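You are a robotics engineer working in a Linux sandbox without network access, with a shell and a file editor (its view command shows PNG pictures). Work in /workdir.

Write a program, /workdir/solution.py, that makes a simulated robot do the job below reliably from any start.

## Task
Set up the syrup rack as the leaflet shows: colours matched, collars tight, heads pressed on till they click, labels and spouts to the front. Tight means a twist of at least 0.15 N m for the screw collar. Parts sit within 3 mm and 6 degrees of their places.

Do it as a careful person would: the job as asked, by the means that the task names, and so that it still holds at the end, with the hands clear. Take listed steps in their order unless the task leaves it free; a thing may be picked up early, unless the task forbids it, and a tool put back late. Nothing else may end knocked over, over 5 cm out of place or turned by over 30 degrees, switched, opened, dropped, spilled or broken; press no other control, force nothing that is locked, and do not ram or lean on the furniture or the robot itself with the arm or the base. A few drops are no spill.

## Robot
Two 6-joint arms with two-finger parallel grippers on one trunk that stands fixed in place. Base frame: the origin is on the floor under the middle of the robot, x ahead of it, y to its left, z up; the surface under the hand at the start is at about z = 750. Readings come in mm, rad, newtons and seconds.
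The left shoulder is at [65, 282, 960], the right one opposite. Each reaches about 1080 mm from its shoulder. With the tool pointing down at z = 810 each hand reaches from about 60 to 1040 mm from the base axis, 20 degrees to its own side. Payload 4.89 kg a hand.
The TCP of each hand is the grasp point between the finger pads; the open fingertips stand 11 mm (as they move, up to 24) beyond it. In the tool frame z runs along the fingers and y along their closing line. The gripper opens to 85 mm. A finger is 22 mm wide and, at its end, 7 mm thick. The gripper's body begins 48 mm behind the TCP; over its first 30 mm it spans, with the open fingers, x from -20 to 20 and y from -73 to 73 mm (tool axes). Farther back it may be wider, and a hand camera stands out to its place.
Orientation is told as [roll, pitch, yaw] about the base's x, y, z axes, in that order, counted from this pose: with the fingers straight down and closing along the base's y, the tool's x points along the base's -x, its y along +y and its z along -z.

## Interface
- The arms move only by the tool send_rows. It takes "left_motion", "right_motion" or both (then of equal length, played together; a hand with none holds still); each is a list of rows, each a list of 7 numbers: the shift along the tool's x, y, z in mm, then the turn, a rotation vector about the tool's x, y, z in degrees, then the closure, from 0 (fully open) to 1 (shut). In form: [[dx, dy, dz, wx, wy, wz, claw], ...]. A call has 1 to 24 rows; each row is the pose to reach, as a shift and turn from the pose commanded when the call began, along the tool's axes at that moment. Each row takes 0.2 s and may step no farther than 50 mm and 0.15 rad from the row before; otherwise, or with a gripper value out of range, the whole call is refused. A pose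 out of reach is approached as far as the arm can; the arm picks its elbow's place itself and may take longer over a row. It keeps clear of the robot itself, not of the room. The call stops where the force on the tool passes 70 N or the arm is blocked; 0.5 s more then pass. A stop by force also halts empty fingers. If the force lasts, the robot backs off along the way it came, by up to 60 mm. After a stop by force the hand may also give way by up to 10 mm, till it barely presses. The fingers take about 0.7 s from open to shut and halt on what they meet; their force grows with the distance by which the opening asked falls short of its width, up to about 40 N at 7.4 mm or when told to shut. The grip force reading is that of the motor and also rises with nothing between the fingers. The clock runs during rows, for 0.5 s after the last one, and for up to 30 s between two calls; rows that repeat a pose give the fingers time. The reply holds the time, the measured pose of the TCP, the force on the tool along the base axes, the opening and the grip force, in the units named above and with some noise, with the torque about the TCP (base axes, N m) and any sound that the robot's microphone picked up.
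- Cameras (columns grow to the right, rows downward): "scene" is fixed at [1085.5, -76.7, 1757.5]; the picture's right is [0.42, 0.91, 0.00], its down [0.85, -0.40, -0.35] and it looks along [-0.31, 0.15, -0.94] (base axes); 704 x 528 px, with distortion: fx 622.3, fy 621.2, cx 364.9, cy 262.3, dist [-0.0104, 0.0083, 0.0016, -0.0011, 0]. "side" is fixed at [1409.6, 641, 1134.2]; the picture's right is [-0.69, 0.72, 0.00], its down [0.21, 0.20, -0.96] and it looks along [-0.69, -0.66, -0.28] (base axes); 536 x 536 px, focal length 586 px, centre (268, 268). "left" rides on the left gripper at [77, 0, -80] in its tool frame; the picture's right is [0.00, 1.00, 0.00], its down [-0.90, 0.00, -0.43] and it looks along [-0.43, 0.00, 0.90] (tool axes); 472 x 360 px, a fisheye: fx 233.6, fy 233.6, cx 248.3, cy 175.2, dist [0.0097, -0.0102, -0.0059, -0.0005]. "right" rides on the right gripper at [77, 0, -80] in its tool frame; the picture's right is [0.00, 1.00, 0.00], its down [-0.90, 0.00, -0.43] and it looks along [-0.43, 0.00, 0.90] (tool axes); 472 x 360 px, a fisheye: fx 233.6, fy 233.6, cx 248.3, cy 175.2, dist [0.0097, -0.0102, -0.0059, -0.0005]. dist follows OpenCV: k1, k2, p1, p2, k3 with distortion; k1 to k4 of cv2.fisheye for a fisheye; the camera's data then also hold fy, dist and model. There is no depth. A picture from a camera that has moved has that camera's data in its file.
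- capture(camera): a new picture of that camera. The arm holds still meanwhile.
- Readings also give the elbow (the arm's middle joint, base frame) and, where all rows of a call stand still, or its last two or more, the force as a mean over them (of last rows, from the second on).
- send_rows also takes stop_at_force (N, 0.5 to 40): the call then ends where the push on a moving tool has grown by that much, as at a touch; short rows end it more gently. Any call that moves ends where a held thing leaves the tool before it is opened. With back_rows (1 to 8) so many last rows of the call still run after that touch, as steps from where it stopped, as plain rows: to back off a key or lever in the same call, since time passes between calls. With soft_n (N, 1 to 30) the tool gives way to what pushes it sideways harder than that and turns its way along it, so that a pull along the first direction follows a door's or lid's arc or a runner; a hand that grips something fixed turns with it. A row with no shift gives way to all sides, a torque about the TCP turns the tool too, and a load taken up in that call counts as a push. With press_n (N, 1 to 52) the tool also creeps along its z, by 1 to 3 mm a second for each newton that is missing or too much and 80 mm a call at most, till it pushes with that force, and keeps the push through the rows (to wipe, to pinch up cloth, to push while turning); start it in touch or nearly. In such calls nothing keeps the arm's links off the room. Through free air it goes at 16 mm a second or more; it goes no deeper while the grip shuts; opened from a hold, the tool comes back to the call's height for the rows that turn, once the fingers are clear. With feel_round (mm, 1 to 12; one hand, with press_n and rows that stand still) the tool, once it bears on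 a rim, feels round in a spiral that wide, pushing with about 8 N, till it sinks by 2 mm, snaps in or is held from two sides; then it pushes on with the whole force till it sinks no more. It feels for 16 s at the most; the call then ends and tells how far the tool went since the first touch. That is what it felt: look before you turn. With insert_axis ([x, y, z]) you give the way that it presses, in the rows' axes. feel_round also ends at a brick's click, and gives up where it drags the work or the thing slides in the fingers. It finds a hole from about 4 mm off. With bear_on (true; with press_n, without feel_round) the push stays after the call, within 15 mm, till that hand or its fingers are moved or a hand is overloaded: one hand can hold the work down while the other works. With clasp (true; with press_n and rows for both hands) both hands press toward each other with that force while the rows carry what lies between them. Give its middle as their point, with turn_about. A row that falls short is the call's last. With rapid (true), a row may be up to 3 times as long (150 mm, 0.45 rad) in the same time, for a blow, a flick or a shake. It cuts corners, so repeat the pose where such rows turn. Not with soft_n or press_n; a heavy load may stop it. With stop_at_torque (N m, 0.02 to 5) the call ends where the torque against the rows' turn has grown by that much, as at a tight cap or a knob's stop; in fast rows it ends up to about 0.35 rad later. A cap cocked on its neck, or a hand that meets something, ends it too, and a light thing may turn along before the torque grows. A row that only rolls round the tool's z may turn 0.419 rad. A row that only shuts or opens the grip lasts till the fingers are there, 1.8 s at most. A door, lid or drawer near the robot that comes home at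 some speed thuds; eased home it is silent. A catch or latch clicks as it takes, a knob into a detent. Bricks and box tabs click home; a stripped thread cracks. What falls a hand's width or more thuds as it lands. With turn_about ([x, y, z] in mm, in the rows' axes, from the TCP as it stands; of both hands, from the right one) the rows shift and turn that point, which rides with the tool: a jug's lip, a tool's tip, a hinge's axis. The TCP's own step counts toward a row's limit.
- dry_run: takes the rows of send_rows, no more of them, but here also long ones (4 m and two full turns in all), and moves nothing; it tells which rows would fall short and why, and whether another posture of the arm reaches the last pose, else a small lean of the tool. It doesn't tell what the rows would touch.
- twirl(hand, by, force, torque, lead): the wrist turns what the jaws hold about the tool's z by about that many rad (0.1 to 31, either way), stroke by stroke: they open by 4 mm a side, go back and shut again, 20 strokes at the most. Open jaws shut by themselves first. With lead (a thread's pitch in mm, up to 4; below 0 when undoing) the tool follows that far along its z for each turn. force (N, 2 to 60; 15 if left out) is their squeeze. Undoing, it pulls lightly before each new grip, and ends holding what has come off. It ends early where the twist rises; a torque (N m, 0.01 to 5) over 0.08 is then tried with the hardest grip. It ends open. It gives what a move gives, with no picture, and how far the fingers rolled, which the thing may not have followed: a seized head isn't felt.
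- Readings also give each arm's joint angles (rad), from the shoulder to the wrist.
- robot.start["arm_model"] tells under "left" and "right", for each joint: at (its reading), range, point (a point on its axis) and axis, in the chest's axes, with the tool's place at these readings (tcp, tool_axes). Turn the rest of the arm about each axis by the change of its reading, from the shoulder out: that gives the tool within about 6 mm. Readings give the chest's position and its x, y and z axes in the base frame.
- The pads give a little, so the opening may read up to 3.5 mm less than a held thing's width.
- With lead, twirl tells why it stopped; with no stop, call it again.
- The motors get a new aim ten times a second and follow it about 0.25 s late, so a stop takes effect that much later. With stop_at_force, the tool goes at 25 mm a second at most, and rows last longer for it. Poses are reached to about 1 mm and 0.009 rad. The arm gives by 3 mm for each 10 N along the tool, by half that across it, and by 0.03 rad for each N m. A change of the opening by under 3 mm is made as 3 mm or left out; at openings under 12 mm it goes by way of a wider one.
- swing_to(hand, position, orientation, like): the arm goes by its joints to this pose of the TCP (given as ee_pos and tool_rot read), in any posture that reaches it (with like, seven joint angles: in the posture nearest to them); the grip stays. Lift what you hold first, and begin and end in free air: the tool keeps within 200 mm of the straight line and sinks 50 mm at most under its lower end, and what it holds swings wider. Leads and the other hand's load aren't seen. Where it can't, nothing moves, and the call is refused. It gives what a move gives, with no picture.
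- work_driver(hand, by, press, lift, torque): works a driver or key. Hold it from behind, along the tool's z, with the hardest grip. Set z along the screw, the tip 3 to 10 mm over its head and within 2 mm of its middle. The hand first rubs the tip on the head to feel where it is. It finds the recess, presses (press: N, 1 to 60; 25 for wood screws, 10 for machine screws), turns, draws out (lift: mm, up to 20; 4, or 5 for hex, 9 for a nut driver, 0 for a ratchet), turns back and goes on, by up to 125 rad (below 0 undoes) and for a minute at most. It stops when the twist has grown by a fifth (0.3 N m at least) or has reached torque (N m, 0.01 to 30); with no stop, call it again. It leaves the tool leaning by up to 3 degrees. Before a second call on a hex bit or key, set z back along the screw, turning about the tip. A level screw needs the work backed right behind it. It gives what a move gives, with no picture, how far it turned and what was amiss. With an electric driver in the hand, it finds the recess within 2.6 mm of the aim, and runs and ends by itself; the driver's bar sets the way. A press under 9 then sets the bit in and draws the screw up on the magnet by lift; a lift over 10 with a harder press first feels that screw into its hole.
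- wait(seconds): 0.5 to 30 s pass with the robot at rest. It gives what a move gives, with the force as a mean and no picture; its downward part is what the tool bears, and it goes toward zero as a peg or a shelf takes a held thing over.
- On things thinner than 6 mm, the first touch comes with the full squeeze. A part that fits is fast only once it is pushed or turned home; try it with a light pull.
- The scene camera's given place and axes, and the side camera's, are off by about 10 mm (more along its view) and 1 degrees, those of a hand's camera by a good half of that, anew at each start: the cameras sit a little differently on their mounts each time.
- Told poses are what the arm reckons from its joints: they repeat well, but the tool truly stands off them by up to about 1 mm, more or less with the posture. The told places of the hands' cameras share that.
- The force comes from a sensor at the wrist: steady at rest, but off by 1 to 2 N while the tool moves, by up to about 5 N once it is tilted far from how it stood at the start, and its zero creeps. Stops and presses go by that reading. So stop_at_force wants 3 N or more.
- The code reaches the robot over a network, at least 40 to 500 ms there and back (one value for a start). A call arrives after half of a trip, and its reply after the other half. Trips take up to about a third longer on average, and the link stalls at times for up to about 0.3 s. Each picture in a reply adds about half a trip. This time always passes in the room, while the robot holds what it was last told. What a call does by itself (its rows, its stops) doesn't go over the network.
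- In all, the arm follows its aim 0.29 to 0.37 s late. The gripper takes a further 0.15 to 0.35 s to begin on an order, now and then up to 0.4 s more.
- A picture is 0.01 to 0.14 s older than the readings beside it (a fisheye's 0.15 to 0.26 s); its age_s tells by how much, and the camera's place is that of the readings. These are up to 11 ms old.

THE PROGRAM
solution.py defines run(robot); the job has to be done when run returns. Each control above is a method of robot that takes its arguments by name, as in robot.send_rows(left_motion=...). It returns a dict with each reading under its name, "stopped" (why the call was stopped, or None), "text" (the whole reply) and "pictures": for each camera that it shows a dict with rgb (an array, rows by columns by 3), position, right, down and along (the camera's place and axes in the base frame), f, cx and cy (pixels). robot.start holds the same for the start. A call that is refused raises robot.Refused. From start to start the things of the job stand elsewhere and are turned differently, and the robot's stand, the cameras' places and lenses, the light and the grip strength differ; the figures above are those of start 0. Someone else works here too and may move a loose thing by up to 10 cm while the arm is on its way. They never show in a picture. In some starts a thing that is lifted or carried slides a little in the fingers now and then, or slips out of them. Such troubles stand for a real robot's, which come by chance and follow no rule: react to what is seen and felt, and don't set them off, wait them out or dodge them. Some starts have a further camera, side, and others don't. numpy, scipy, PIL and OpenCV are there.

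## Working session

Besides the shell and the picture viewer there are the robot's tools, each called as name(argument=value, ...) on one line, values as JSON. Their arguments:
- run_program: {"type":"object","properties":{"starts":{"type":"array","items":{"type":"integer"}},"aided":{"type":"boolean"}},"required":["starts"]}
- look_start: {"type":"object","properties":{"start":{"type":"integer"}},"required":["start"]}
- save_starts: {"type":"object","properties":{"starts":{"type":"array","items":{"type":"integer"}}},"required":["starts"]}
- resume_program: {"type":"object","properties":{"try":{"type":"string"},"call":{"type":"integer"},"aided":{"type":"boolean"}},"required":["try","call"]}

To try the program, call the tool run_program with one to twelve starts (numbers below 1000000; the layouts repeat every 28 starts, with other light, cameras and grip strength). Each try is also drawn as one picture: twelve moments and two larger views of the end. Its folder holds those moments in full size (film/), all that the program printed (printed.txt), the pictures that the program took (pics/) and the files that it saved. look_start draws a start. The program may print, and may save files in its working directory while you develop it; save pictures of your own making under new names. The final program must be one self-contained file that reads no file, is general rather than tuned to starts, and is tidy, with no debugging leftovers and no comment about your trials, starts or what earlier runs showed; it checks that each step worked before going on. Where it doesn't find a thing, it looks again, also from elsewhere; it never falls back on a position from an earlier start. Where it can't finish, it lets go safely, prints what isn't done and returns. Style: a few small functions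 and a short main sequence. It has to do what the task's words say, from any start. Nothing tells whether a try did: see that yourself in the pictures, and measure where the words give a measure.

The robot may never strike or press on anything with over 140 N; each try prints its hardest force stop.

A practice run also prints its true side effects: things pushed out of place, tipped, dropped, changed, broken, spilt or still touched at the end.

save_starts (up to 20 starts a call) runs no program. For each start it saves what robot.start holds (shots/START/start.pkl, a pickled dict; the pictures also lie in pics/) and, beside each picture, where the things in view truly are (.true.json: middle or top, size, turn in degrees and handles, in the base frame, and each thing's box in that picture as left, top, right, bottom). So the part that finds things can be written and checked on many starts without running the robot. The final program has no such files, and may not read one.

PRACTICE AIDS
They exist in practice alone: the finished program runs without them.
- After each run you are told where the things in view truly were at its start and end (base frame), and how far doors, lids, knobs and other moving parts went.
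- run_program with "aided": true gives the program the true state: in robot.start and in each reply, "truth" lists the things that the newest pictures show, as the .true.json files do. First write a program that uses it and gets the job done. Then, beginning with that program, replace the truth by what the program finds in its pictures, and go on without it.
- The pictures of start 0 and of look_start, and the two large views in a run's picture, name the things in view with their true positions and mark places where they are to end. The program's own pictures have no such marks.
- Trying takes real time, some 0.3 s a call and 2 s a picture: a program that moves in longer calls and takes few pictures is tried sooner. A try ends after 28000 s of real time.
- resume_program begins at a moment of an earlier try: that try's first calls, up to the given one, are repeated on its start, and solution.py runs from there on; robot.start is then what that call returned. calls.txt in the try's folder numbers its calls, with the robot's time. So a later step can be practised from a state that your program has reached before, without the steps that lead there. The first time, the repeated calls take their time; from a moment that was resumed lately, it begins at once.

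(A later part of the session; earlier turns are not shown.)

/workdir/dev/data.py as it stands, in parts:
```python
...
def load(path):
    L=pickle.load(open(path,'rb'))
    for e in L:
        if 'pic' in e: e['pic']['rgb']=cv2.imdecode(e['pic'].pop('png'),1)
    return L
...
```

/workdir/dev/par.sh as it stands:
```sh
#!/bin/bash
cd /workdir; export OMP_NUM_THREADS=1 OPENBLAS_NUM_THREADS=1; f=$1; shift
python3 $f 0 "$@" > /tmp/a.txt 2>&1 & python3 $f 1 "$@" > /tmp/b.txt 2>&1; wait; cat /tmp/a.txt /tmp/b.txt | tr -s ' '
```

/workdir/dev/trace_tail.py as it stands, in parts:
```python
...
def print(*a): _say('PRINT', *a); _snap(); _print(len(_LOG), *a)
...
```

```bash
cd /workdir && cat src/80_*.py src/85_*.py
```

```text
# ---------------------------------------------------------------- choosing grips and places

STANDOFF = 75


def grips(rolls, leans, points, backs, cost=0):
    """Poses of the tool in a thing's frame that come at a point of it, each with a cost for hanging back."""
    return [(shift(*point) @ turn(Z, roll) @ turn(Y, lean) @ DOWN @ shift(z=-back), cost + (back - backs[0]) / 8)
            for roll, lean, point, back in itertools.product(rolls, leans, points, backs)]


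class Manner:
    """How a thing is taken: the widths between the pads, the opening to come with, the lift that frees it, the grips."""

    def __init__(self, widths, opening, lift, ways, low=False):
        self.widths, self.opening, self.lift = widths, opening, lift
        self.low = low  # the fingertips have to skim the ground
        self.grips, self.costs = map(np.array, zip(*ways))


def head_grips(leans, back):
    """The spout must lie between the fingers, and is best turned away from the camera, where it would hide the stem."""
    return [way for rolls, cost in (((242, 255, 270, 285, 298), 0), ((62, 118), 1), ((75, 90, 105), 3))
            for way in grips(rolls, leans, [3 * Z], [back], cost)]


def both_ways(*leans):
    return [sign * lean for lean in leans for sign in (1, -1)]


LEANS = range(-90, 91, 15)
BY_TOP = {
    "flask": Manner((46, 54), 68, 45, grips(circle(90), LEANS, (32 * Z, 8 * Z), (0, 8, 15))),
    "pump": Manner((12, 20), 40, 135, grips(circle(15), range(-30, 31, 10), [-3 * Z], [22])
                   + grips(circle(15), both_ways(45, 60, 75), [5 * Z], [18], 8)),
    "collar": Manner((31, 39), 54, 35, grips(circle(15), range(-20, 21, 10), [0 * Z], [17])),
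    "head": Manner((21, 29), 46, 35, head_grips(range(-30, 31, 10), 19)),
    "rack": Manner((16, 24), 42, 20, grips((90, 270), range(-20, 21, 10), (-35 * X, 35 * X), [20])),
}
ANYHOW = {  # less exact grips, good enough to move a thing that has fallen over or is hemmed in
    "flask": [Manner((46, 73), 79, 45, grips([roll for roll in circle(15) if roll % 90], LEANS,
                                             (32 * Z, 8 * Z, -20 * Z), (0, 8), 12))],
    "pump": [Manner((12, 20), 40, 40, grips(circle(15), both_ways(45, 65, 85, 105, 125), [-30 * Z], [19]))],
    "collar": [Manner((31, 39), 54, 30, grips(circle(15), both_ways(30, 45, 60, 90, 120), [4 * Z], [18])
                      + grips(circle(15), [*both_ways(135, 150, 165), 180], [-2 * Z], [18]))],
    "head": [Manner((21, 29), 46, 30, head_grips(both_ways(45, 60), 17)),
             Manner((21, 29), 40, 30, [(turn(X, 90) @ grip, cost)
                                       for grip, cost in grips((0, 180), circle(15), [0 * Z], (20, 24))]),
             Manner((47, 57), 64, 30, grips(both_ways(13, 167), range(-120, 121, 15), [4 * Z - 14 * Y], [19], 3), low=True),
             Manner((14, 22), 38, 30, grips(circle(15), both_ways(105, 120, 135, 150, 165), [-8 * Z], [21]))],
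}


def fingertips(lean, heading, roll):
    """The pose of the tool in which its shut fingertips are just clear of the ground at the origin."""
    pose, balls = turn(Z, heading) @ turn(Y, lean) @ turn(Z, roll) @ DOWN @ shift(z=-20), finger_balls(0)
    return shift(z=5 - (apply(pose, balls[:, :3])[:, 2] - balls[:, 3]).min()) @ pose, 0


FINGERTIPS = Manner((), 0, 30, [fingertips(*way) for way in grid((12, 30, 45, 60), circle(30), circle(30))])


def awkwardness(hand, poses, manner, things, floor=TABLE):
    """For each pose of the tool, a cost for its tilt and for nearness to things and the arm's limits; inf if too near."""
    stations = np.stack([poses @ shift(z=-back) for back in (0, 18, 42, STANDOFF)]
                        + [shift(z=share * manner.lift) @ poses for share in (0.4, 1)], 1)
    joints = backward(hand.side, stations)
    room = joint_room(joints).min(1)
    gap = np.where((room > 0) & (np.abs(joints - joints[:, :1]).max((1, 2)) <= 1), np.inf, 0)
    for station in np.moveaxis(joints, 1, 0):
        free = gap > 1
        if free.any():
            gap[free] = np.minimum(gap[free], hand.clearance(station[free], manner.opening, things, floor, empty=True))
    tilt = np.degrees(np.arccos(np.clip(-poses[:, 2, 2], -1, 1)))
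    cost = np.maximum(9 - gap, 0) ** 2 / 6 + np.maximum(0.3 - room, 0) * 15 + tilt / 20 + (tilt / 45) ** 3
    return np.where(gap > 1, cost, np.inf)


def plan(cell, thing, goals, costs, manners):
    """The best hand, manner, grip and goal for bringing the thing to one of the goals; None if there is no way."""
    flask = thing.kind == "flask"
    others, floor, best, least = cell.scene.besides(thing), TABLE + 7 * flask, None, np.inf
    for manner, hand in itertools.product(manners, cell.hands):
        poses = thing.pose @ manner.grips
        failures = sum(np.abs((poses - failed) * [1, 1, 1, 0.01]).max((1, 2)) < 0.3 for failed in thing.failed_grips)
        at_start = manner.costs + awkwardness(hand, poses, manner, others + [thing] * flask, floor) + 10 * failures
        usable = [k for k in np.argsort(at_start)[:120] if at_start[k] < least]
        for goal, cost in zip(goals, costs):
            if usable and cost + at_start.min() < least:
                at_goal = awkwardness(hand, goal @ manner.grips[usable], manner, others + [cell.scene], floor)
                total = cost + at_start[usable] + at_goal
                if total.min() < least:
                    best, least = (hand, manner, manner.grips[usable[total.argmin()]], goal), total.min()
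    return best


def pocket(scene, colour):
    return scene.rack.pose @ shift(POCKETS[colour], 0, IN_POCKET)


def seat(scene, part, colour):
    """The part's pose on what stands in that colour's pocket, turned like the rack."""
    below = [thing for thing in scene.stack(colour) if thing is not part]
    height = pocket(scene, colour)[2, 3] + SEATS[part.kind]
    return shift(*below[-1].place[:2], height) @ turn(Z, heading_of(scene.rack.pose))


def attitudes(thing):
    """How the thing may be set aside: upright unless it is a pump; if it has fallen over, on its side or as it lies."""
    leans = (90, -90, 0) if tilt_of(thing.pose) > 135 else (0,) if tilt_of(thing.pose) > 65 else ()
    return [np.eye(4)] * (thing.kind != "pump") + [thing.attitude @ turn(Y, lean) for lean in leans]


def openness(things, spots):
    """How far each spot is from these things: near the ground, and at the height of a hand."""
    return np.array([np.min([thing.gap(spots + 10 * Z) for thing in things if thing.kind != "board"], 0),
                     np.min([thing.gap(spots + 120 * Z) for thing in things], 0)])


def free_spots(scene, thing, attitude=np.eye(4)):
    """Poses in which the thing could wait on the bare table or the board, with costs; best turned as it has not yet been."""
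    rests = resting(thing.shape, turns(circle(30)) @ attitude)
    spots = GROUND[::5, ::5].reshape(-1, 3)
    spots = spots[scene.room_at(spots) >= 48]
    if thing.kind in SMALL and scene.board.pose is not None:
        spots = np.r_[spots, apply(scene.board.pose, grid(range(20, 96, 25), range(-75, 76, 25), [0]))]
    gaps = openness(scene.besides(thing), spots).min(0)
    spots, gaps, chosen = spots[gaps > 55], gaps[gaps > 55], {}
    cramped = np.maximum(130 - gaps, 0) / 15 + np.maximum(120 - scene.room_at(spots), 0) / 15 * (spots[:, 2] < TABLE + 1)
    for mirror in SIDES.values():
        costs = (cramped + length(spots - scene.rack.place) / 200
                 + np.maximum(length((spots - ARM_BASE * mirror)[:, :2]) - 740, 0) / 20)
        chosen.update({k: min(costs[k], chosen.get(k, np.inf)) for k in np.argsort(costs)[:30:5]})
    as_before = sum(((rests * pose)[:, :3, :3].sum((1, 2)) > 2.3 for pose in thing.stuck_in), np.zeros(len(rests)))
    costs = np.add.outer(list(chosen.values()), 6 * as_before)
    return [shift(*spots[k]) @ rest for k in chosen for rest in rests], costs.ravel()


def foot_of(scene, thing):
    return thing.place * (X + Y) + (TABLE + MAT * np.any(scene.board.stands_by(thing.place[None], 1))) * Z


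def slides(scene, thing, group):
    """Shifts of the group along the ground, past all else, that give the thing more room: cost, shift and group."""
    ways = np.array([reach * turn(Z, heading)[:3, 0] for heading, reach in grid(circle(15), (20, 45, 90, 150))])
    points, others = apply(group[0].pose, group[0].shape.edges[::3, 0]), scene.besides(*group)
    points[:, 2] += foot_of(scene, group[0])[2] + 1 - points[:, 2].min()
    tracks = points + np.linspace(0.2, 1, 12)[:, None, None] * ways[:, None, None]
    brushed = np.min([other.gap(tracks).min((1, 2)) for other in others], 0)
    walls, sense, effort = (others, 1, 0.02) if thing in group else (group, -1, 0.1)
    gaps = np.minimum(openness(walls, foot_of(scene, thing) + sense * np.r_[ways, [0 * Z]]), [[40], [110]]).sum(0)
    costs = (gaps[-1] - gaps[:-1]) / 8 + effort * length(ways) + np.maximum(-brushed, 0)
    usable = (brushed > -2.9) & (costs < 0) & (scene.gap(tracks[:, -1]).min(1) > 10)
    return [(cost, way, group) for cost, way in zip(costs[usable], ways[usable])]


def plan_push(cell, thing):
    """The best hand, first pose of the tool, stroke and things to push, so as to free the thing; None if there is no way."""
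    scene, best, least = cell.scene, None, np.inf
    options = slides(scene, thing, [thing]) + slides(scene, thing, [scene.rack, *scene.riders()])
    for (cost, way, group), hand, gap in itertools.product(sorted(options, key=lambda o: o[0]), cell.hands, (12, 28)):
        if cost + 12 < least:
            foot, ahead, others = foot_of(scene, group[0]), unit(way), [scene, *scene.besides(*group)]
            points = apply(group[0].pose, group[0].shape.edges[:, 0]) - foot
            rear = (points[np.abs(points @ np.cross(Z, ahead)) < 12] @ ahead).min()
            poses, stroke = shift(*foot + (rear - gap) * ahead) @ FINGERTIPS.grips, way + (gap - 8) * ahead
            total = cost + gap / 10 + awkwardness(hand, poses, FINGERTIPS, others + group)
            for share in np.linspace(1, 0.15, 6):
                usable = total < least
                total[usable] += awkwardness(hand, shift(*share * stroke) @ poses[usable], FINGERTIPS, others) / 6
            if total.min() < least:
                best, least = (hand, poses[total.argmin()], stroke, group), total.min()
    return best


def easiest(hand, goals, costs):
    """The goal to which the hand can best bring its load; None if there is none."""
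    if len(goals):
        total = costs + awkwardness(hand, np.array(goals) @ inv(hand.hold), hand.manner, hand.scene.besides(hand.load))
        return goals[total.argmin()] if np.isfinite(total.min()) else None


def from_above(cell, pose, manner, things):
    """The hand that best reaches that place with its fingers straight down, and the tool's pose for it."""
    poses = pose @ np.array(turns(circle(15))) @ DOWN
    costs = np.array([awkwardness(hand, poses, manner, things) + length(hand.pose[:3, 3] - pose[:3, 3]) / 50
                      - poses[:, :3, 0] @ hand.pose[:3, 0] for hand in cell.hands])
    if np.isinf(costs.min()):
        raise Trouble("no hand reaches the flask from above")
    which, k = np.unravel_index(costs.argmin(), costs.shape)
    return cell.hands[which], poses[k]

# ---------------------------------------------------------------- taking and placing

LATTICE = grid(range(-3, 4), range(-3, 4)) @ [[1, 0, 0], [0.5, 0.866, 0]]
SPIRAL = LATTICE[np.argsort(length(LATTICE))[:37]]
POCKET_DEPTH = 28


def stand_by(hand, pose, opening):
    """Goes to where the fingers point at that pose from a little way off."""
    hand.opening = hand.parting = opening
    alone(hand).travel(pose @ shift(z=-STANDOFF))


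def leave(hand, distance=STANDOFF):
    hand.let_go()
    hand.glide(hand.pose @ shift(z=-distance), 15)


def close_on(hand, thing, manner, grip, goal):
    """Comes in from the stand-off and shuts the fingers, which have to find the thing's width."""
    hand.glide(thing.pose @ grip @ shift(z=15 - STANDOFF))
    touched = hand.feel(thing.pose @ grip, 6, 5)
    if not touched:
        hand.settle_at(thing.pose @ grip)
        if manner.low and hand.feel(shift(z=-10) @ hand.pose, 4, 1):
            hand.glide(shift(z=2.5) @ hand.pose)
            grip = inv(thing.pose) @ hand.pose
        hand.spread(0)
    if touched or not manner.widths[0] < hand.width < manner.widths[1]:
        thing.sure = False
        thing.failed_grips.append(thing.pose @ grip)
        thing.missed_at += [thing.place] * (hand.width < 3)
        leave(hand)
        raise Trouble(f"the fingers did not get the {thing}")
    hand.load, hand.hold, hand.manner, hand.origin, hand.goal = thing, inv(grip), manner, thing.pose, goal
    thing.vouched = False


def fetch(cell, thing, goals, costs, manners):
    """Picks the thing up so that it can be brought to one of the goals; gives the hand, or None if there is no way."""
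    chosen, planned = plan(cell, thing, goals, costs, manners), thing.place
    if chosen:
        hand, manner, grip, goal = chosen
        try:
            stand_by(hand, thing.pose @ grip, manner.opening)
        except Trouble:
            thing.failed_grips.append(thing.pose @ grip)
            raise
        confirm(hand.scene, hand.look(), [thing])
        if length(planned - thing.place) > 6:
            raise Trouble(f"the {thing} has shifted")
        close_on(hand, thing, manner, grip, goal)
        hand.glide(shift(z=manner.lift) @ hand.pose, 15)
        return hand


def push_free(cell, thing):
    """Slides the thing, or the rack that hems it in, with the tips of the shut fingers; tells whether a hand could try."""
    hand, pose, stroke, group = plan_push(cell, thing) or [None] * 4
    if hand:
        stand_by(hand, pose, 0)
        thing.sure = group[0].sure = False
        if not hand.feel(pose, 4, 3):
            hand.feel(shift(*stroke) @ pose, 5 if thing in group else 30)
            for each in group:
                each.pose = hand.pose @ inv(pose) @ shift(*-10 * unit(stroke)) @ each.pose
            hand.glide(shift(*-20 * unit(stroke)) @ hand.pose, 10)
        hand.glide(hand.pose @ shift(z=-STANDOFF), 15)
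        hand.spread(BY_TOP[thing.kind].opening)
    return hand is not None


def move_aside(cell, thing):
    """Stands the thing upright on a free spot, or else lays it there; tells whether a hand could do so."""
    thing.stuck_in.append(thing.pose)
    for attitude in attitudes(thing):
        hand = fetch(cell, thing, *free_spots(cell.scene, thing, attitude), [BY_TOP[thing.kind], *ANYHOW[thing.kind]])
        if hand:
            set_down(hand, hand.goal)
            return True
    return False


def stand_aside(cell, thing):
    """Gets a thing that can't be taken as it is to a better place; failing that it clears away a neighbour."""
    if move_aside(cell, thing) or (thing.kind in SMALL and push_free(cell, thing)):
        return
    for other in sorted(cell.scene.besides(thing), key=lambda other: length(other.place - thing.place)):
        loose = other.kind in ANYHOW and other.sure and not other.home and len(other.stuck_in) < 1 + (other.kind == "flask")
        if loose and length(other.place - thing.place) < 200 and move_aside(cell, other):
            return
    thing.sure = False
    raise DeadEnd(f"no hand has a free grip on the {thing}")


def take(cell, thing, goals):
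    """Gets the thing into a hand that can bring it to one of the goals; gives the hand and that goal."""
    hand, costs, manner = cell.holder(thing), np.zeros(len(goals)), BY_TOP[thing.kind]
    if hand:
        goal = easiest(hand, goals, costs)
        if goal is not None and hand.manner is manner:
            hand.goal = goal
            return alone(hand), goal
        put_away(hand)
    else:
        hand = fetch(cell, thing, goals, costs, [manner])
        if hand:
            return hand, hand.goal
        stand_aside(cell, thing)
    raise Trouble(f"the {thing} has to be taken anew")


def lower(hand, goal, start, beyond):
    """Brings the load straight down from that height over its goal till it touches; tells how high it is then."""
    hand.settle_at(shift(z=start) @ goal @ inv(hand.hold))
    if not hand.feel(shift(z=-start - beyond) @ hand.pose, 16 if hand.load.kind == "rack" else 5):
        hand.glide(shift(z=start + beyond) @ hand.pose, 15)
        hand.scene.rack.sure = hand.load is hand.scene.rack
        raise Trouble(f"there is nothing under the {hand.load}")
    return hand.load.place[2] - goal[2, 3]


def gauge(hand, goal, start, aside, rim):
    """Touches the rim beside the load's place, of known height, and so feels how far the load has slid in the fingers."""
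    height = lower(hand, shift(*aside * hand.pose[:3, 1]) @ goal, start, 0)
    hand.load.pose = shift(z=rim - height) @ hand.load.pose
    hand.hold = inv(hand.pose) @ hand.load.pose


def feel_in(hand, goal, start, sunk, offsets):
    """Lowers the load at spots round about its goal; tells whether it got below the height sunk at one of them."""
    for offset in offsets:
        height = lower(hand, shift(*offset) @ goal, start, 5.5)
        if height < sunk:
            return True
        start = min(start, height + 3)
    return False


def insert(hand, goal, start, sunk, pitch, under):
    """Lowers the load into its place. If it meets a rim, a look makes sure of what is under it before it feels about."""
    part, before = hand.load, under[0].place
    if feel_in(hand, goal, start, sunk, pitch * SPIRAL[:7 if part.kind == "head" else 1]):
        return
    hand.glide(shift(z=goal[2, 3] + start - part.place[2]) @ hand.pose, 15)
    confirm(hand.scene, hand.look(), under)
    goal = shift(*under[0].place - before) @ goal
    if part.kind == "flask":
        gauge(hand, goal, start, 9, POCKET_DEPTH)
        start = POCKET_DEPTH + 4
    if not feel_in(hand, goal, start, sunk, pitch * SPIRAL):
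        put_away(hand)
        raise Trouble(f"the {part} does not go into its place")


def set_down(hand, goal):
    thing, in_stand = hand.load, hand.load.kind == "pump" and tilt_of(goal) < 10
    start = 145 if in_stand else 60 if thing.kind == "flask" else 30
    hand.travel(shift(z=start + 5) @ goal @ inv(hand.hold))
    if in_stand:
        feel_in(hand, goal, start, 30, 1.5 * SPIRAL)
    lower(hand, goal, min(start, thing.place[2] - goal[2, 3] + 2), 14)
    leave(hand)
    thing.pose, thing.sure = goal, False


def put_away(hand):
    """Sets the load down where it is safe and out of the way, or else where it came from."""
    thing = hand.load
    if thing.fast:
        return leave(hand)
    goal = None if thing.kind in ("rack", "pump") else easiest(hand, *free_spots(hand.scene, thing))
    set_down(alone(hand), hand.origin if goal is None else goal)


def empty_hands(cell, keep=None):
    for hand in cell.hands:
        if hand.load and (hand.load is not keep or keep.fast):
            put_away(hand)
```

```bash
cd /workdir && cat src/90_*.py; cat dev/traced.txt; cat dev/stage_tail.py; cat dev/build.py
```

```text
# ---------------------------------------------------------------- the steps of the leaflet
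# Each step does the next thing that is needed, and answers True once it finds its work done.

LOOSE = 5  # how much higher a collar sits before it is screwed on
ON_STEM = 11  # how much higher a head is when the rim of its skirt rests on the stem
TWIST = 0.28


def right_flask(cell, colour):
    flask = cell.scene.flasks[colour]
    empty_hands(cell)
    cell.know(cell.scene.rack)
    cell.know(flask)
    return upright(flask) or stand_aside(cell, flask)


def reach_shortfall(racks):
    """For each pose of the rack: by how much (mm) its farthest pocket lies beyond the easy reach of a hand."""
    pockets = apply(racks, grid(list(POCKETS.values()), [0], [0]))
    right, left = (length((pockets - ARM_BASE * mirror)[..., :2]).max(-1) for mirror in SIDES.values())
    return np.maximum(np.maximum(right - 875, left - 850), 0)


def rack_places(scene):
    """Poses for the rack, best first: better within reach of both hands, on bare table and near to where it stands."""
    rack = scene.rack
    ways = grid(np.arange(-160, 161, 8), np.arange(-160, 161, 8), np.arange(-90, 91, 6))
    poses = np.array([shift(x, y) @ rack.pose @ turn(Z, angle) for x, y, angle in ways])
    outline = grid(np.linspace(-115, 115, 13), [-43, 0, 43], [0])
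    shortfall, room = reach_shortfall(poses), scene.room_at(apply(poses, outline)).min(1)
    costs = shortfall / 4 + length(ways[:, :2]) / 100 + np.abs(ways[:, 2]) / 90 + np.maximum(20 - room, 0) / 10
    usable, found = (room >= 10) & (shortfall < reach_shortfall(rack.pose) - 10), []
    for k in np.argsort(np.where(usable, costs, np.inf))[:min(600, usable.sum())]:
        way = apply(np.array(between(rack.pose, poses[k], 30)), outline) + 12 * Z
        if len(found) < 20 and min(other.gap(way[len(way) // 3:]).min() for other in scene.besides(rack)) > 8:
            found.append(k)
    return poses[found], costs[found]


def set_up_rack(cell):
    """Brings the rack within reach of both hands, unless it is so already."""
    rack = cell.scene.rack
    empty_hands(cell)
    cell.know(rack)
    poses, costs = rack_places(cell.scene) if reach_shortfall(rack.pose) > 10 else ([], [])
    hand = fetch(cell, rack, poses, costs, [BY_TOP["rack"]])
    if not hand:
        return True
    hand.glide(shift(z=20) @ hand.goal @ inv(hand.hold), 15)
    lower(hand, hand.goal, 16, 8)
    release(hand, hand.goal, [rack])


def sits(part, goal, slack=3):
    """Whether the part is at its goal, or not yet all the way down."""
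    off = part.place - goal[:3, 3]
    return length(off[:2]) < 6 and -6 < off[2] < 16 and tilt_of(part.pose) < slack


def release(hand, goal, *groups):
    """Lets the load go at its goal, and looks whether it and the things with it are as they should be."""
    part = hand.load
    leave(hand)
    part.pose = goal
    view = hand.look()
    try:
        for things in groups:
            confirm(hand.scene, view, things)
    except Trouble:
        part.sure = part.fast
        raise


def seat_flask(cell, colour):
    scene, flask = cell.scene, cell.scene.flasks[colour]
    empty_hands(cell, flask)
    cell.know(scene.rack)
    cell.know(flask)
    goal, held = pocket(scene, colour), cell.holder(flask)
    flask.home = not held and sits(flask, goal) and abs(heading_of(inv(goal) @ flask.pose)) < 12
    if flask.home:
        return True
    if not held and not upright(flask):
        return stand_aside(cell, flask)
    hand, goal = take(cell, flask, [goal])
    hand.travel(shift(z=110) @ goal @ inv(hand.hold))
    under = [scene.rack, *scene.riders()]
    confirm(scene, hand.look(), under)
    insert(hand, pocket(scene, colour), 80, 12, 1.4, under)
    release(hand, pocket(scene, colour), under, [flask])


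def bring(cell, part, colour, rise, spins):
    """Takes the part and holds it over its flask; gives the hand and the part's goal as measured from there."""
    scene = cell.scene
    aim = seat(scene, part, colour)
    hand, goal = take(cell, part, [aim @ spin for spin in spins])
    hand.travel(shift(z=rise) @ goal @ inv(hand.hold))
    confirm(scene, hand.look(), scene.stack(colour))
    return hand, seat(scene, part, colour) @ inv(aim) @ goal


def is_home(cell, part, colour):
    empty_hands(cell, part)
    cell.know(cell.scene.rack)
    cell.know(part)
    part.home = part.fast or (not cell.holder(part) and sits(part, seat(cell.scene, part, colour), 12))
    return part.home


def insert_pump(cell, colour):
    pump = cell.scene.pumps[colour]
    if is_home(cell, pump, colour):
        return True
    hand, goal = bring(cell, pump, colour, 150, turns(circle(30)))
    under = cell.scene.stack(colour)
    insert(hand, goal, 140, 30, 1.5, under)
    release(hand, goal, under + [pump])


def put_on_collar(cell, collar, colour):
    hand, goal = bring(cell, collar, colour, 80, turns(circle(30)))
    under = cell.scene.stack(colour)
    insert(hand, goal, 66, 30, 1.5, under)
    height = collar.place[2] - goal[2, 3]
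    if height > LOOSE + 4:  # it has caught on the pump's shoulder, where it might tip
        feel_in(hand, shift(z=-height) @ collar.pose, height + 3, height - 5, 1.2 * np.roll(SPIRAL[:19], -1, 0))
    release(hand, shift(z=LOOSE) @ goal, under + [collar])


def tighten_collar(cell, collar, colour):
    scene = cell.scene
    goal = shift(z=LOOSE + 17) @ seat(scene, collar, colour)
    hand, pose = from_above(cell, goal, BY_TOP["collar"], scene.besides(collar))
    stand_by(hand, pose, BY_TOP["collar"].opening)
    confirm(scene, hand.look(), scene.stack(colour))
    pose[:2, 3] = collar.place[:2]
    if hand.feel(pose, 6, 5):
        leave(hand)
        raise Trouble(f"something is in the way over the {scene.flasks[colour]}")
    hand.reply = hand.robot.twirl(hand=hand.side, by=18, force=20, torque=TWIST, lead=3)
    collar.fast = "twist" in (hand.reply["stopped"] or "")
    leave(hand)
    collar.pose = seat(scene, collar, colour) @ shift(z=0 if collar.fast else LOOSE)
    confirm(scene, hand.look(), scene.stack(colour))


def fit_collar(cell, colour):
    collar = cell.scene.collars[colour]
    if not is_home(cell, collar, colour):
        return put_on_collar(cell, collar, colour)
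    return collar.fast or tighten_collar(cell, collar, colour)


def press(hand, force):
    """Presses straight down and eases off again."""
    free = hand.push
    hand.feel(shift(z=-30) @ hand.pose, min(force, 40), 2)
    if force > 40:
        hand.send([hand.pose] * 8, press_n=force)
    for _ in range(4):
        if hand.push > free + 3:
            hand.glide(shift(z=(hand.push - free) / 2.4) @ hand.pose, 8)


def aim_at_stem(hand, goal, colour):
    """Finds the stem's height by touch and then, from just above it, the head's place over it; gives the head's goal."""
    scene, head = hand.scene, hand.load
    gauge(hand, goal, ON_STEM + 15, 5, ON_STEM)
    hand.settle_at(shift(z=ON_STEM + 3) @ goal @ inv(hand.hold))
    view, (_, *under) = hand.look(), scene.stack(colour)
    sight_head(view, head)
    hand.hold = inv(hand.pose) @ head.pose
    motion, _ = refit(view, under, [head], 3)
    for thing in under:
        thing.pose = motion @ thing.pose
    return seat(scene, head, colour)


def face_front(hand, goal):
    """Turns the head in the fingers about its own axis till the spout points to the front."""
    head = hand.load
    hand.glide(head.pose @ turn(Z, heading_of(inv(head.pose) @ goal)) @ inv(hand.hold), 12)


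def check_head(hand, head, colour):
    """Lets the head go and looks whether it stays on its stem, and how it is turned."""
    if hand.load:
        leave(hand)
    head.pose = shift(*seat(hand.scene, head, colour)[:3, 3] + 6 * (not head.fast) * Z) @ turn(Z, heading_of(head.pose))
    if sight_head(hand.look(), head) < HINT and not head.fast:
        head.sure, head.home = False, False
        raise Trouble(f"the {head} did not stay on its stem")


def put_on_head(cell, head, colour):
    hand, goal = bring(cell, head, colour, 60, [np.eye(4)])
    goal = aim_at_stem(hand, goal, colour)
    insert(hand, goal, ON_STEM + 3, ON_STEM - 2.1, 1.0, cell.scene.stack(colour)[1:])
    sight_head(hand.look(), head)
    hand.hold = inv(hand.pose) @ head.pose
    face_front(hand, goal)
    press(hand, 40)
    check_head(hand, head, colour)


def press_head(cell, head, colour):
    """Presses on the head's top with the tips of the shut fingers, and feels whether it is then all the way down."""
    tips_on_top = shift(z=12 + 24) @ seat(cell.scene, head, colour)
    hand, home = from_above(cell, tips_on_top, BY_TOP["head"], cell.scene.besides(head))
    stand_by(hand, home, 0)
    for hard in (True, False):
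        touched = hand.feel(shift(z=-5) @ home, 5)
        if touched and hard:
            press(hand, 50)
            hand.glide(shift(z=5) @ hand.pose, 8)
    head.fast = touched and hand.pose[2, 3] - home[2, 3] < 2.5
    hand.glide(shift(z=STANDOFF - 15) @ home, 15)
    hand.spread(BY_TOP["head"].opening)
    check_head(hand, head, colour)


def turn_head(cell, head, colour):
    goal = seat(cell.scene, head, colour)
    hand, manner, grip, _ = plan(cell, head, [goal], [0], [BY_TOP["head"]]) or [None] * 4
    if hand is None:
        raise Trouble(f"no hand has a free grip on the {head}")
    stand_by(hand, head.pose @ grip, manner.opening)
    sight_head(hand.look(), head)
    if abs(heading_of(inv(goal) @ head.pose)) > 3:
        close_on(hand, head, manner, grip, goal)
        face_front(hand, goal)
        check_head(hand, head, colour)


def fit_head(cell, colour):
    head = cell.scene.heads[colour]
    if not is_home(cell, head, colour):
        return put_on_head(cell, head, colour)
    if not head.fast:
        return press_head(cell, head, colour)
    return abs(heading_of(inv(cell.scene.rack.pose) @ head.pose)) < 3.5 or turn_head(cell, head, colour)


def clear_hands(cell):
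    empty_hands(cell)
    for hand in cell.hands:
        park(hand)
    return True


# ---------------------------------------------------------------- the job

def persist(step, cell, *arguments):
    """Repeats the step till its work is done; tells whether that came about."""
    patience = 16
    while patience > 0:
        patience -= 1
        try:
            if step(cell, *arguments):
                return True
        except (Trouble, cell.robot.Refused) as trouble:
            print(f"Setback: {trouble}.")
            patience -= 3 * isinstance(trouble, DeadEnd)
    return False


def assemble(cell):
    for colour in COLOURS:
        persist(right_flask, cell, colour)
    persist(set_up_rack, cell)
    colours = COLOURS
    for step, part in ((seat_flask, "flask"), (insert_pump, "pump"), (fit_collar, "collar"), (fit_head, "head")):
        done = [colour for colour in colours if persist(step, cell, colour)]
        for colour in set(colours) - set(done):
            print(f"Not done: the {colour} set, from its {part} on.")
        colours = done


def run(robot):
    cell = Cell(robot)
    if persist(Cell.get_to_know, cell):
        assemble(cell)
    else:
        print("Not done: the whole rack, since the table could not be looked over.")
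    if not persist(clear_hands, cell):
        print("Not done: the hands are not clear.")
right_flask stand_aside set_up_rack seat_flask insert_pump fit_collar put_on_collar tighten_collar fit_head put_on_head press_head turn_head set_down put_away
Scene.find Scene.locate Scene.adopt Scene.find_front confirm sight_head aim_at_stem lower plan take fetch

# ================= development only: staged drops
_DONE = set(); _fetch = fetch
def fetch(cell, thing, goals, costs, manners):
    hand = _fetch(cell, thing, goals, costs, manners)
    R = _ST.setdefault('rng', np.random.default_rng(int(abs(cell.scene.rack.place.sum()) * 1000)))
    if hand and manners[0] is BY_TOP[thing.kind] and len(manners) == 1 and thing.kind in _STAGE and id(thing) not in _DONE:
        _DONE.add(id(thing))
        if R.uniform() < _STAGE[thing.kind]:
            _say('STAGED drop of', thing)
            a = R.uniform(0, 6.3); s = R.uniform(0.1, 0.8)
            way = hand.route(shift(z=150 if thing.kind == 'pump' else 110 if thing.kind == 'flask' else 70) @ hand.goal @ inv(hand.hold))
            pose = forward(hand.side, way[int(s * len(way))])[0]
            hand.travel(pose)
            hand.glide(hand.pose @ turn(np.array([np.cos(a), np.sin(a), 0]), R.uniform(0, 10)))
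            load, hand.load = hand.load, None
            hand.spread(hand.parting + 10); hand.spread(0); hand.load = load; hand.mind_load()
    return hand
import glob,sys
src=''.join(open(f).read() for f in sorted(glob.glob('/workdir/src/*.py')))
if 'final' not in sys.argv:
    src+='\n_LOUD="%s"\n_QUIET="%s"\n'%tuple(open('/workdir/dev/traced.txt').read().strip().split('\n'))+open('/workdir/dev/trace_tail.py').read()
    if len(sys.argv)>1: src+='\n_STAGE=dict(%s)\n'%sys.argv[1]+open('/workdir/dev/stage_tail.py').read()
open('/workdir/solution.py','w').write(src); compile(src,'solution.py','exec'); print(src.count('\n'),'lines')
```

```bash
cd /workdir && python3 dev/build.py final && tail -5 solution.py && cat dev/drop_eval.py
```

```text
1788 lines
        assemble(cell)
    else:
        print("Not done: the whole rack, since the table could not be looked over.")
    if not persist(clear_hands, cell):
        print("Not done: the hands are not clear.")
# perception of dropped small parts on recorded close looks: par.sh dev/drop_eval.py KIND [patch]
exec(open('/workdir/dev/rp.py').read())
import re
kind=sys.argv[2]
if len(sys.argv)>3: exec(open(sys.argv[3]).read())
names=[os.path.basename(os.path.dirname(f)) for f in sorted(glob.glob('/workdir/runs/0[123]*/trace.txt')) if os.path.exists(os.path.dirname(f)+'/snaps.pkl') and re.search(kind+r' +True +-> ',open(f).read())]
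for name in names[int(sys.argv[1])::2]:
    if name<'018': continue
    st,L=rec(name); E=cal(name,L); seen={}
    for line in open(f'/workdir/runs/{name}/trace.txt'):
        m=re.match(r'\s*(\d+)\s+locate +(\w+ )?'+kind+r' +True +-> ',line)
        if not m: continue
        k=int(m[1]); ks=[j+1 for j in range(max(0,k-14),k) if L[j][0]=='capture'][-4:]
        if k in seen or len(ks)<4 or ks[-1]!=k: continue
        seen[k]=1; col=(m[2] or '').strip()
        tn={'collar':'screw collar','head':col+' pump head','pump':col+' pump'}[kind]
        vs=[view_at(L,j,E[L[j-1][1]['camera']]) for j in ks]
        tr=[t for j in ks for t in (L[j-1][2].get('truth') or []) if t['name']==tn and t['centre'][2]<800 and max(length(v.eye-t['centre']) for v in vs)<345]
        if not tr: continue
        c=cell_at(name,k-1); sc=c.scene
        lost=[x for x in sc.things if x.kind==kind and not x.sure and (kind=='collar' or x.colour==col)]
        if not lost: continue
        h=lost[0]; tr=[t for t in tr if all(length(o.place-t['centre'])>8 for o in sc.besides(h) if o.kind==kind=='collar')]
        if not tr: continue
        t=tr[-1]; key=(col,*np.round(np.array(t['centre'])/10))
        seen[key]=seen.get(key,0)+1
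        if seen[key]>2: continue
        h.fell=True; h.missed_at=[]; place=np.array(t['centre'],float)+[12,-9,0]
        if h.pose is None or length(h.place-place)<40: h.pose=shift(*place[:2]+[20,10],764)
        t0=time.time(); pose,r=sc.locate(h,vs,True,place)
        e=apply(pose,np.array([{'pump':(0,0,-48.),'head':(0,-14.,0)}.get(kind,(0,0,0.))]))[0]-t['centre']; dt=tilt_of(pose)-t['tilt']
        print('BAD' if length(e)>5 or abs(dt)>22 else 'ok ',name,k,col,'true t',t['tilt'],np.round(t['centre']),'got t%d'%tilt_of(pose),'e',e.round(1),'r %.2f %.0fs'%(r,time.time()-t0),flush=True)
```

run_program(starts=[3000,3001])

```text
start 3000: the program ran to its end; ended at 968 s after 339 calls; force stops 0; side effects: none; picture: runs/031_start3000/film.png
truly, at the start (base frame, mm): syrup rack middle [692.0, -108.0, 768.0], turned -37.0 degrees; vanilla flask middle [745.0, -285.0, 825.0], turned -178.0 degrees; cream pump middle [645.0, 160.0, 840.0], turned 90.0 degrees; caramel flask middle [642.0, -283.0, 825.0], turned 25.0 degrees; orange pump middle [645.0, 232.0, 840.0], turned 90.0 degrees; mint flask middle [703.0, -366.0, 825.0], turned 64.0 degrees; green pump middle [645.0, 88.0, 840.0], turned 90.0 degrees; screw collar middle [815.0, 88.0, 766.0], turned 90.0 degrees; cream pump head middle [744.0, 232.0, 768.0], turned 90.0 degrees; screw collar middle [815.0, 160.0, 766.0], turned 90.0 degrees; orange pump head middle [741.0, 108.0, 768.0], turned -115.0 degrees; screw collar middle [820.0, 243.0, 766.0], turned -149.0 degrees; green pump head middle [744.0, 160.0, 768.0], turned 90.0 degrees; leaflet middle [440.0, -100.0, 883.0], turned 90.0 degrees; coffee cup middle [415.0, 188.0, 784.0], turned 176.0 degrees; narrow draining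 board middle [687.0, -313.0, 753.0], turned 90.0 degrees
truly, at the end (base frame, mm): syrup rack middle [675.0, -53.0, 768.0], turned -25.0 degrees; vanilla flask middle [609.0, -22.0, 827.0], turned -25.0 degrees; cream pump middle [609.0, -22.0, 858.0], turned 76.0 degrees; caramel flask middle [675.0, -53.0, 827.0], turned -25.0 degrees; orange pump middle [676.0, -53.0, 858.0], turned 44.0 degrees; mint flask middle [739.0, -83.0, 827.0], turned -24.0 degrees; green pump middle [740.0, -83.0, 858.0], turned 75.0 degrees; screw collar middle [739.0, -83.0, 892.0], turned -136.0 degrees; cream pump head middle [603.0, -35.0, 939.0], turned -23.0 degrees; screw collar middle [675.0, -53.0, 892.0], turned -136.0 degrees; orange pump head middle [670.0, -65.0, 939.0], turned -26.0 degrees; screw collar middle [609.0, -22.0, 892.0], turned -12.0 degrees; green pump head middle [734.0, -95.0, 939.0], turned -23.0 degrees; wooden tray middle [402.0, -530.0, 757.0], turned 91.0 degrees; saucer middle [445.0, 363.0, 761.0], turned -93.0 degrees

start 3001: the program ran to its end; ended at 1082 s after 392 calls; force stops 0; side effects: none; picture: runs/031_start3001/film.png
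truly, at the start (base frame, mm): syrup rack middle [710.0, -82.0, 768.0], turned -134.0 degrees; vanilla flask middle [848.0, -245.0, 825.0], turned 168.0 degrees; cream pump middle [645.0, 210.0, 840.0], turned 90.0 degrees; caramel flask middle [629.0, -342.0, 825.0], turned -99.0 degrees; orange pump middle [645.0, 282.0, 840.0], turned 90.0 degrees; mint flask middle [728.0, -276.0, 825.0], turned -17.0 degrees; green pump middle [645.0, 138.0, 840.0], turned 90.0 degrees; screw collar middle [815.0, 138.0, 766.0], turned 90.0 degrees; cream pump head middle [744.0, 282.0, 768.0], turned 90.0 degrees; screw collar middle [832.0, 209.0, 766.0], turned 12.0 degrees; orange pump head middle [744.0, 138.0, 768.0], turned 90.0 degrees; screw collar middle [815.0, 282.0, 766.0], turned 90.0 degrees; green pump head middle [718.0, 222.0, 768.0], turned 52.0 degrees; leaflet middle [455.0, -72.0, 883.0], turned 88.0 degrees; coffee cup middle [389.0, 236.0, 784.0], turned -176.0 degrees; wide draining board middle [730.0, 210.0, 814.0], turned 90.0 degrees
truly, at the end (base frame, mm): syrup rack middle [710.0, -82.0, 768.0], turned -134.0 degrees; vanilla flask middle [761.0, -30.0, 827.0], turned -134.0 degrees; cream pump middle [761.0, -30.0, 858.0], turned -44.0 degrees; caramel flask middle [712.0, -82.0, 827.0], turned -134.0 degrees; orange pump middle [712.0, -82.0, 858.0], turned -45.0 degrees; mint flask middle [660.0, -134.0, 827.0], turned -132.0 degrees; green pump middle [661.0, -134.0, 858.0], turned -46.0 degrees; screw collar middle [660.0, -134.0, 892.0], turned 124.0 degrees; cream pump head middle [752.0, -20.0, 939.0], turned -135.0 degrees; screw collar middle [712.0, -82.0, 892.0], turned 41.0 degrees; orange pump head middle [702.0, -72.0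, 939.0], turned -134.0 degrees; screw collar middle [761.0, -30.0, 892.0], turned 105.0 degrees; green pump head middle [652.0, -125.0, 940.0], turned -135.0 degrees; wooden tray middle [381.0, -471.0, 757.0], turned 93.0 degrees; saucer middle [415.0, 428.0, 761.0], turned -83.0 degrees; coffee cup middle [389.0, 236.0, 784.0], turned -176.0 degrees
Setback: the green pump is not where it was.
```

```bash
cd /workdir && cat dev/rp.py && cat dev/par.sh && python3 -c "
import pickle; d=pickle.load(open('cache/updown.pkl','rb')); print(type(d),len(d)); print(d[:20] if isinstance(d,list) else list(d)[:20])" | cut -c1-1500; nproc
```

```text
# helpers for looking into a recorded try
exec(open('/workdir/dev/env.py').read())
import replay as RP
def rec(name):
    start,log=RP.recorded(name); return start,log
def view_at(log,k,err=np.zeros(6)):
    """k = call number (1-based) of a capture"""
    n,a,r=log[k-1]; assert n=='capture',n
    j=k-2
    while 'left_ee_pos' not in log[j][2]: j-=1
    p=r['pictures'][a['camera']]; p={**p,'rgb':cv2.imdecode(p['rgb'],1)}
    v=View(p,robot_balls(log[j][2]),err); v.read=log[j][2]; v.camera=a['camera']; v.truth=r.get('truth'); v.tool=tool_pose(a['camera'],v.read); return v
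def cal(name,log):
    f=f'/workdir/cache/cal_{name}.pkl'
    if not os.path.exists(f):
        E={}
        for s in SIDES:
            ks=[k+1 for k,e in enumerate(log) if e[0]=='capture' and e[1]['camera']==s][:6]
            E[s]=calibrate([view_at(log,k) for k in ks])
        pickle.dump(E,open(f,'wb'))
    return pickle.load(open(f,'rb'))
def cview(name,k):
    s,log=rec(name); E=cal(name,log); return view_at(log,k,E[log[k-1][1]['camera']])
def cell_at(name,k):
    """the program's state at the last snapshot up to call k"""
    sn=[x for x in pickle.load(open(f'/workdir/runs/{name}/snaps.pkl','rb')) if x[0]<=k][-1]
    c=Cell(types.SimpleNamespace(start={})); c.scene.room=sn[2]
    for t,d in zip(c.scene.things,sn[1]): vars(t).update(d)
    for h,d in zip(c.hands,sn[3]): vars(h).update(d); h.load=None if d['load'] is None else c.scene.things[d['load']]
    return c
def bench(s):
    out,T=pickle.load(open(f'/workdir/cache/bench/{s}.pkl','rb'))
    return [View({**p,'rgb':cv2.imdecode(p['rgb'],1)},robot_balls(r),e) for p,r,e in out],T
BENCH=sorted(int(os.path.basename(f)[:-4]) for f in glob.glob('/workdir/cache/bench/*.pkl'))
#!/bin/bash
cd /workdir; export OMP_NUM_THREADS=1 OPENBLAS_NUM_THREADS=1; f=$1; shift
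python3 $f 0 "$@" > /tmp/a.txt 2>&1 & python3 $f 1 "$@" > /tmp/b.txt 2>&1; wait; cat /tmp/a.txt /tmp/b.txt | tr -s ' '
<class 'list'> 8
[('030_start1104', 1213, 'green', [1206, 1208, 1211, 1213], {'name': 'green pump head', 'centre': [780.0, 348.0, 768.0], 'size': [25.0, 53.0, 25.0], 'yaw': 57.0, 'tilt': 180, 'foot_top_z': [756.0, 781.0]}, array([[ 5.15853038e-01,  8.56677094e-01, -2.31856239e-08,
         7.90475295e+02],
       [ 8.56677094e-01, -5.15853038e-01, -1.18951034e-08,
         3.39649877e+02],
       [-2.21506371e-08, -1.37264677e-08, -1.00000000e+00,
         7.68000000e+02],
       [ 0.00000000e+00,  0.00000000e+00,  0.00000000e+00,
         1.00000000e+00]])), ('030_start1116', 1275, 'green', [1268, 1270, 1273, 1275], {'name': 'green pump head', 'centre': [808.0, 128.0, 768.0], 'size': [25.0, 53.0, 25.0], 'yaw': -167.0, 'tilt': 180, 'foot_top_z': [756.0, 781.0]}, array([[-9.77167123e-01, -2.12472148e-01,  6.93622466e-09,
         8.04841355e+02],
       [-2.12472148e-01,  9.77167123e-01, -3.42162903e-08,
         1.43021212e+02],
       [ 4.92158021e-10, -3.49087885e-08, -1.00000000e+00,
         7.68000022e+02],
       [ 0.00000000e+00,  0.00000000e+00,  0.00000000e+00,
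         1.00000000e+00]])), ('030_start1116', 791, 'cream', [784, 786, 789, 791], {'name': 'cream pump head', 'centre': [700.0, 274.0, 768.0], 'size': [25.0, 53.0, 25.0], 'yaw': 127.0, 'tilt': 180, 'foot_top_z': [756.0, 781.0]}, array([[-6.04365893e-01,  7.96706889e-01, -4.78793372e-08,
         7.11042148e+02],
       [ 7.96706889e-01,  6.04365893e-01, -8.24732027e-11,
         2.84261652e+02],
       [ 2.88709314e-08, -3.81956418e-08, -1.00000000e+00,
         7.68000004e+02],
       [ 0.00000000e+00,  0.00000000e+00,  0.00000000e+00,
         1.00000000e+00]])), ('030_start1109', 458, 'cream', [451, 453, 455, 458], {'name': 'cream pump head', 'centre': [740.0, 280.0, 768.0], 'size': [25.0, 53.0, 25.0], 'yaw': -49.0, 'tilt': 180, 'foot_top_z': [756.0, 781.0]}, array([[ 7.61190821e-01, -6.48527975e-01,  4.93159884e-09,
         7.30322293e+02],
       [-6.48527975e-01, -7.61190821e-01,  8.18485434e-10,
         2.69490254e+02],
       [ 3.22307707e-09, -3.82130341e-09, -1.00000000e+00,
         7.68000023e+02],
       [ 0.00000000e+00,  0.00000000e+00,  0.00000000e+00,
         1.00000000e+00]])), ('025_start1052', 1099, 'cream', [1092, 1094, 1096, 1099], {'name': 'cream pump head', 'centre': [656.0, 299.0, 768.0], 'size': [25.0, 53.0, 25.0], 'yaw': -172.0, 'tilt': 180, 'foot_top_z': [756.0, 781.0]}, array([[-9.92311433e-01, -1.23765987e-01, -7.66052339e-09,
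         6.53458745e+02],
       [-1.23765987e-01,  9.92311433e-01, -6.88315701e-09,
         3.13865385e+02],
       [ 8.45352566e-09, -5.88212316e-09, -1.00000000e+00,
         7.68000011e+02],
       [ 0.00000000e+00,  0.00000000e+00,  0.00000000e+00,
         1.00000000e+00]])), ('021_start145', 751, 'green', [744, 746, 748, 751], {'name': 'green pump head', 'centre': [770.0, 253.0, 768.0], 'size': [25.0, 53.0, 25.0], 'yaw': -105.0, 'tilt': 180, 'foot_top_z': [756.0, 781.0]}, array([[-2.45301174e-01, -9.69446922e-01,  5.45472416e-08,
         7.57429804e+02],
       [-9.69446922e-01,  2.45301174e-01, -2.90914306e-08,
         2.56984451e+02],
       [ 1.48220954e-08, -6.00168176e-08, -1.00000000e+00,
         7.68000034e+02],
       [ 0.00000000e+00,  0.00000000e+00,  0.00000000e+00,
         1.00000000e+00]])), ('021_start143', 1428, 'orange', [1421, 1424, 1426, 1428], {'name': 'orange pump head', 'centre': [826.0, 114.0, 768.0], 'size': [25.0, 53.0, 25.0], 'yaw': -107.0, 'tilt': 180, 'foot_top_z': [756.0, 781.0]}, array([[-3.05385199e-01, -9.52228901e-01,  8.04249079e-09,
         8.11303887e+02],
       [-9.52228901e-01,  3.05385199e-01, -2.80976364e-08,
         1.18172686e+02],
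       [ 2.42993238e-08, -1.62388945e-08, -1.00000000e+00,
         7.67999979e+02],
       [ 0.00000000e+00,  0.00000000e+00,  0.00000000e+00,
         1.00000000e+00]])), ('018_start116', 368, 'cream', [361, 363, 365, 368], {'name': 'cream pump head', 'centre': [765.0, 201.0, 768.0], 'size': [25.0, 53.0, 25.0], 'yaw': -66.0, 'tilt': 180, 'foot_top_z': [756.0, 781.0]}, array([[ 3.87916088e-01, -9.21694694e-01,  2.96574420e-08,
         7.53296143e+02],
       [-9.21694694e-01, -3.87916088e-01, -1.41884661e-08,
         1.94080092e+02],
       [ 2.45820328e-08, -2.18311727e-08, -1.00000000e+00,
         7.68000000e+02],
       [ 0.00000000e+00,  0.00000000e+00,  0.00000000e+00,
         1.00000000e+00]]))]
2
```

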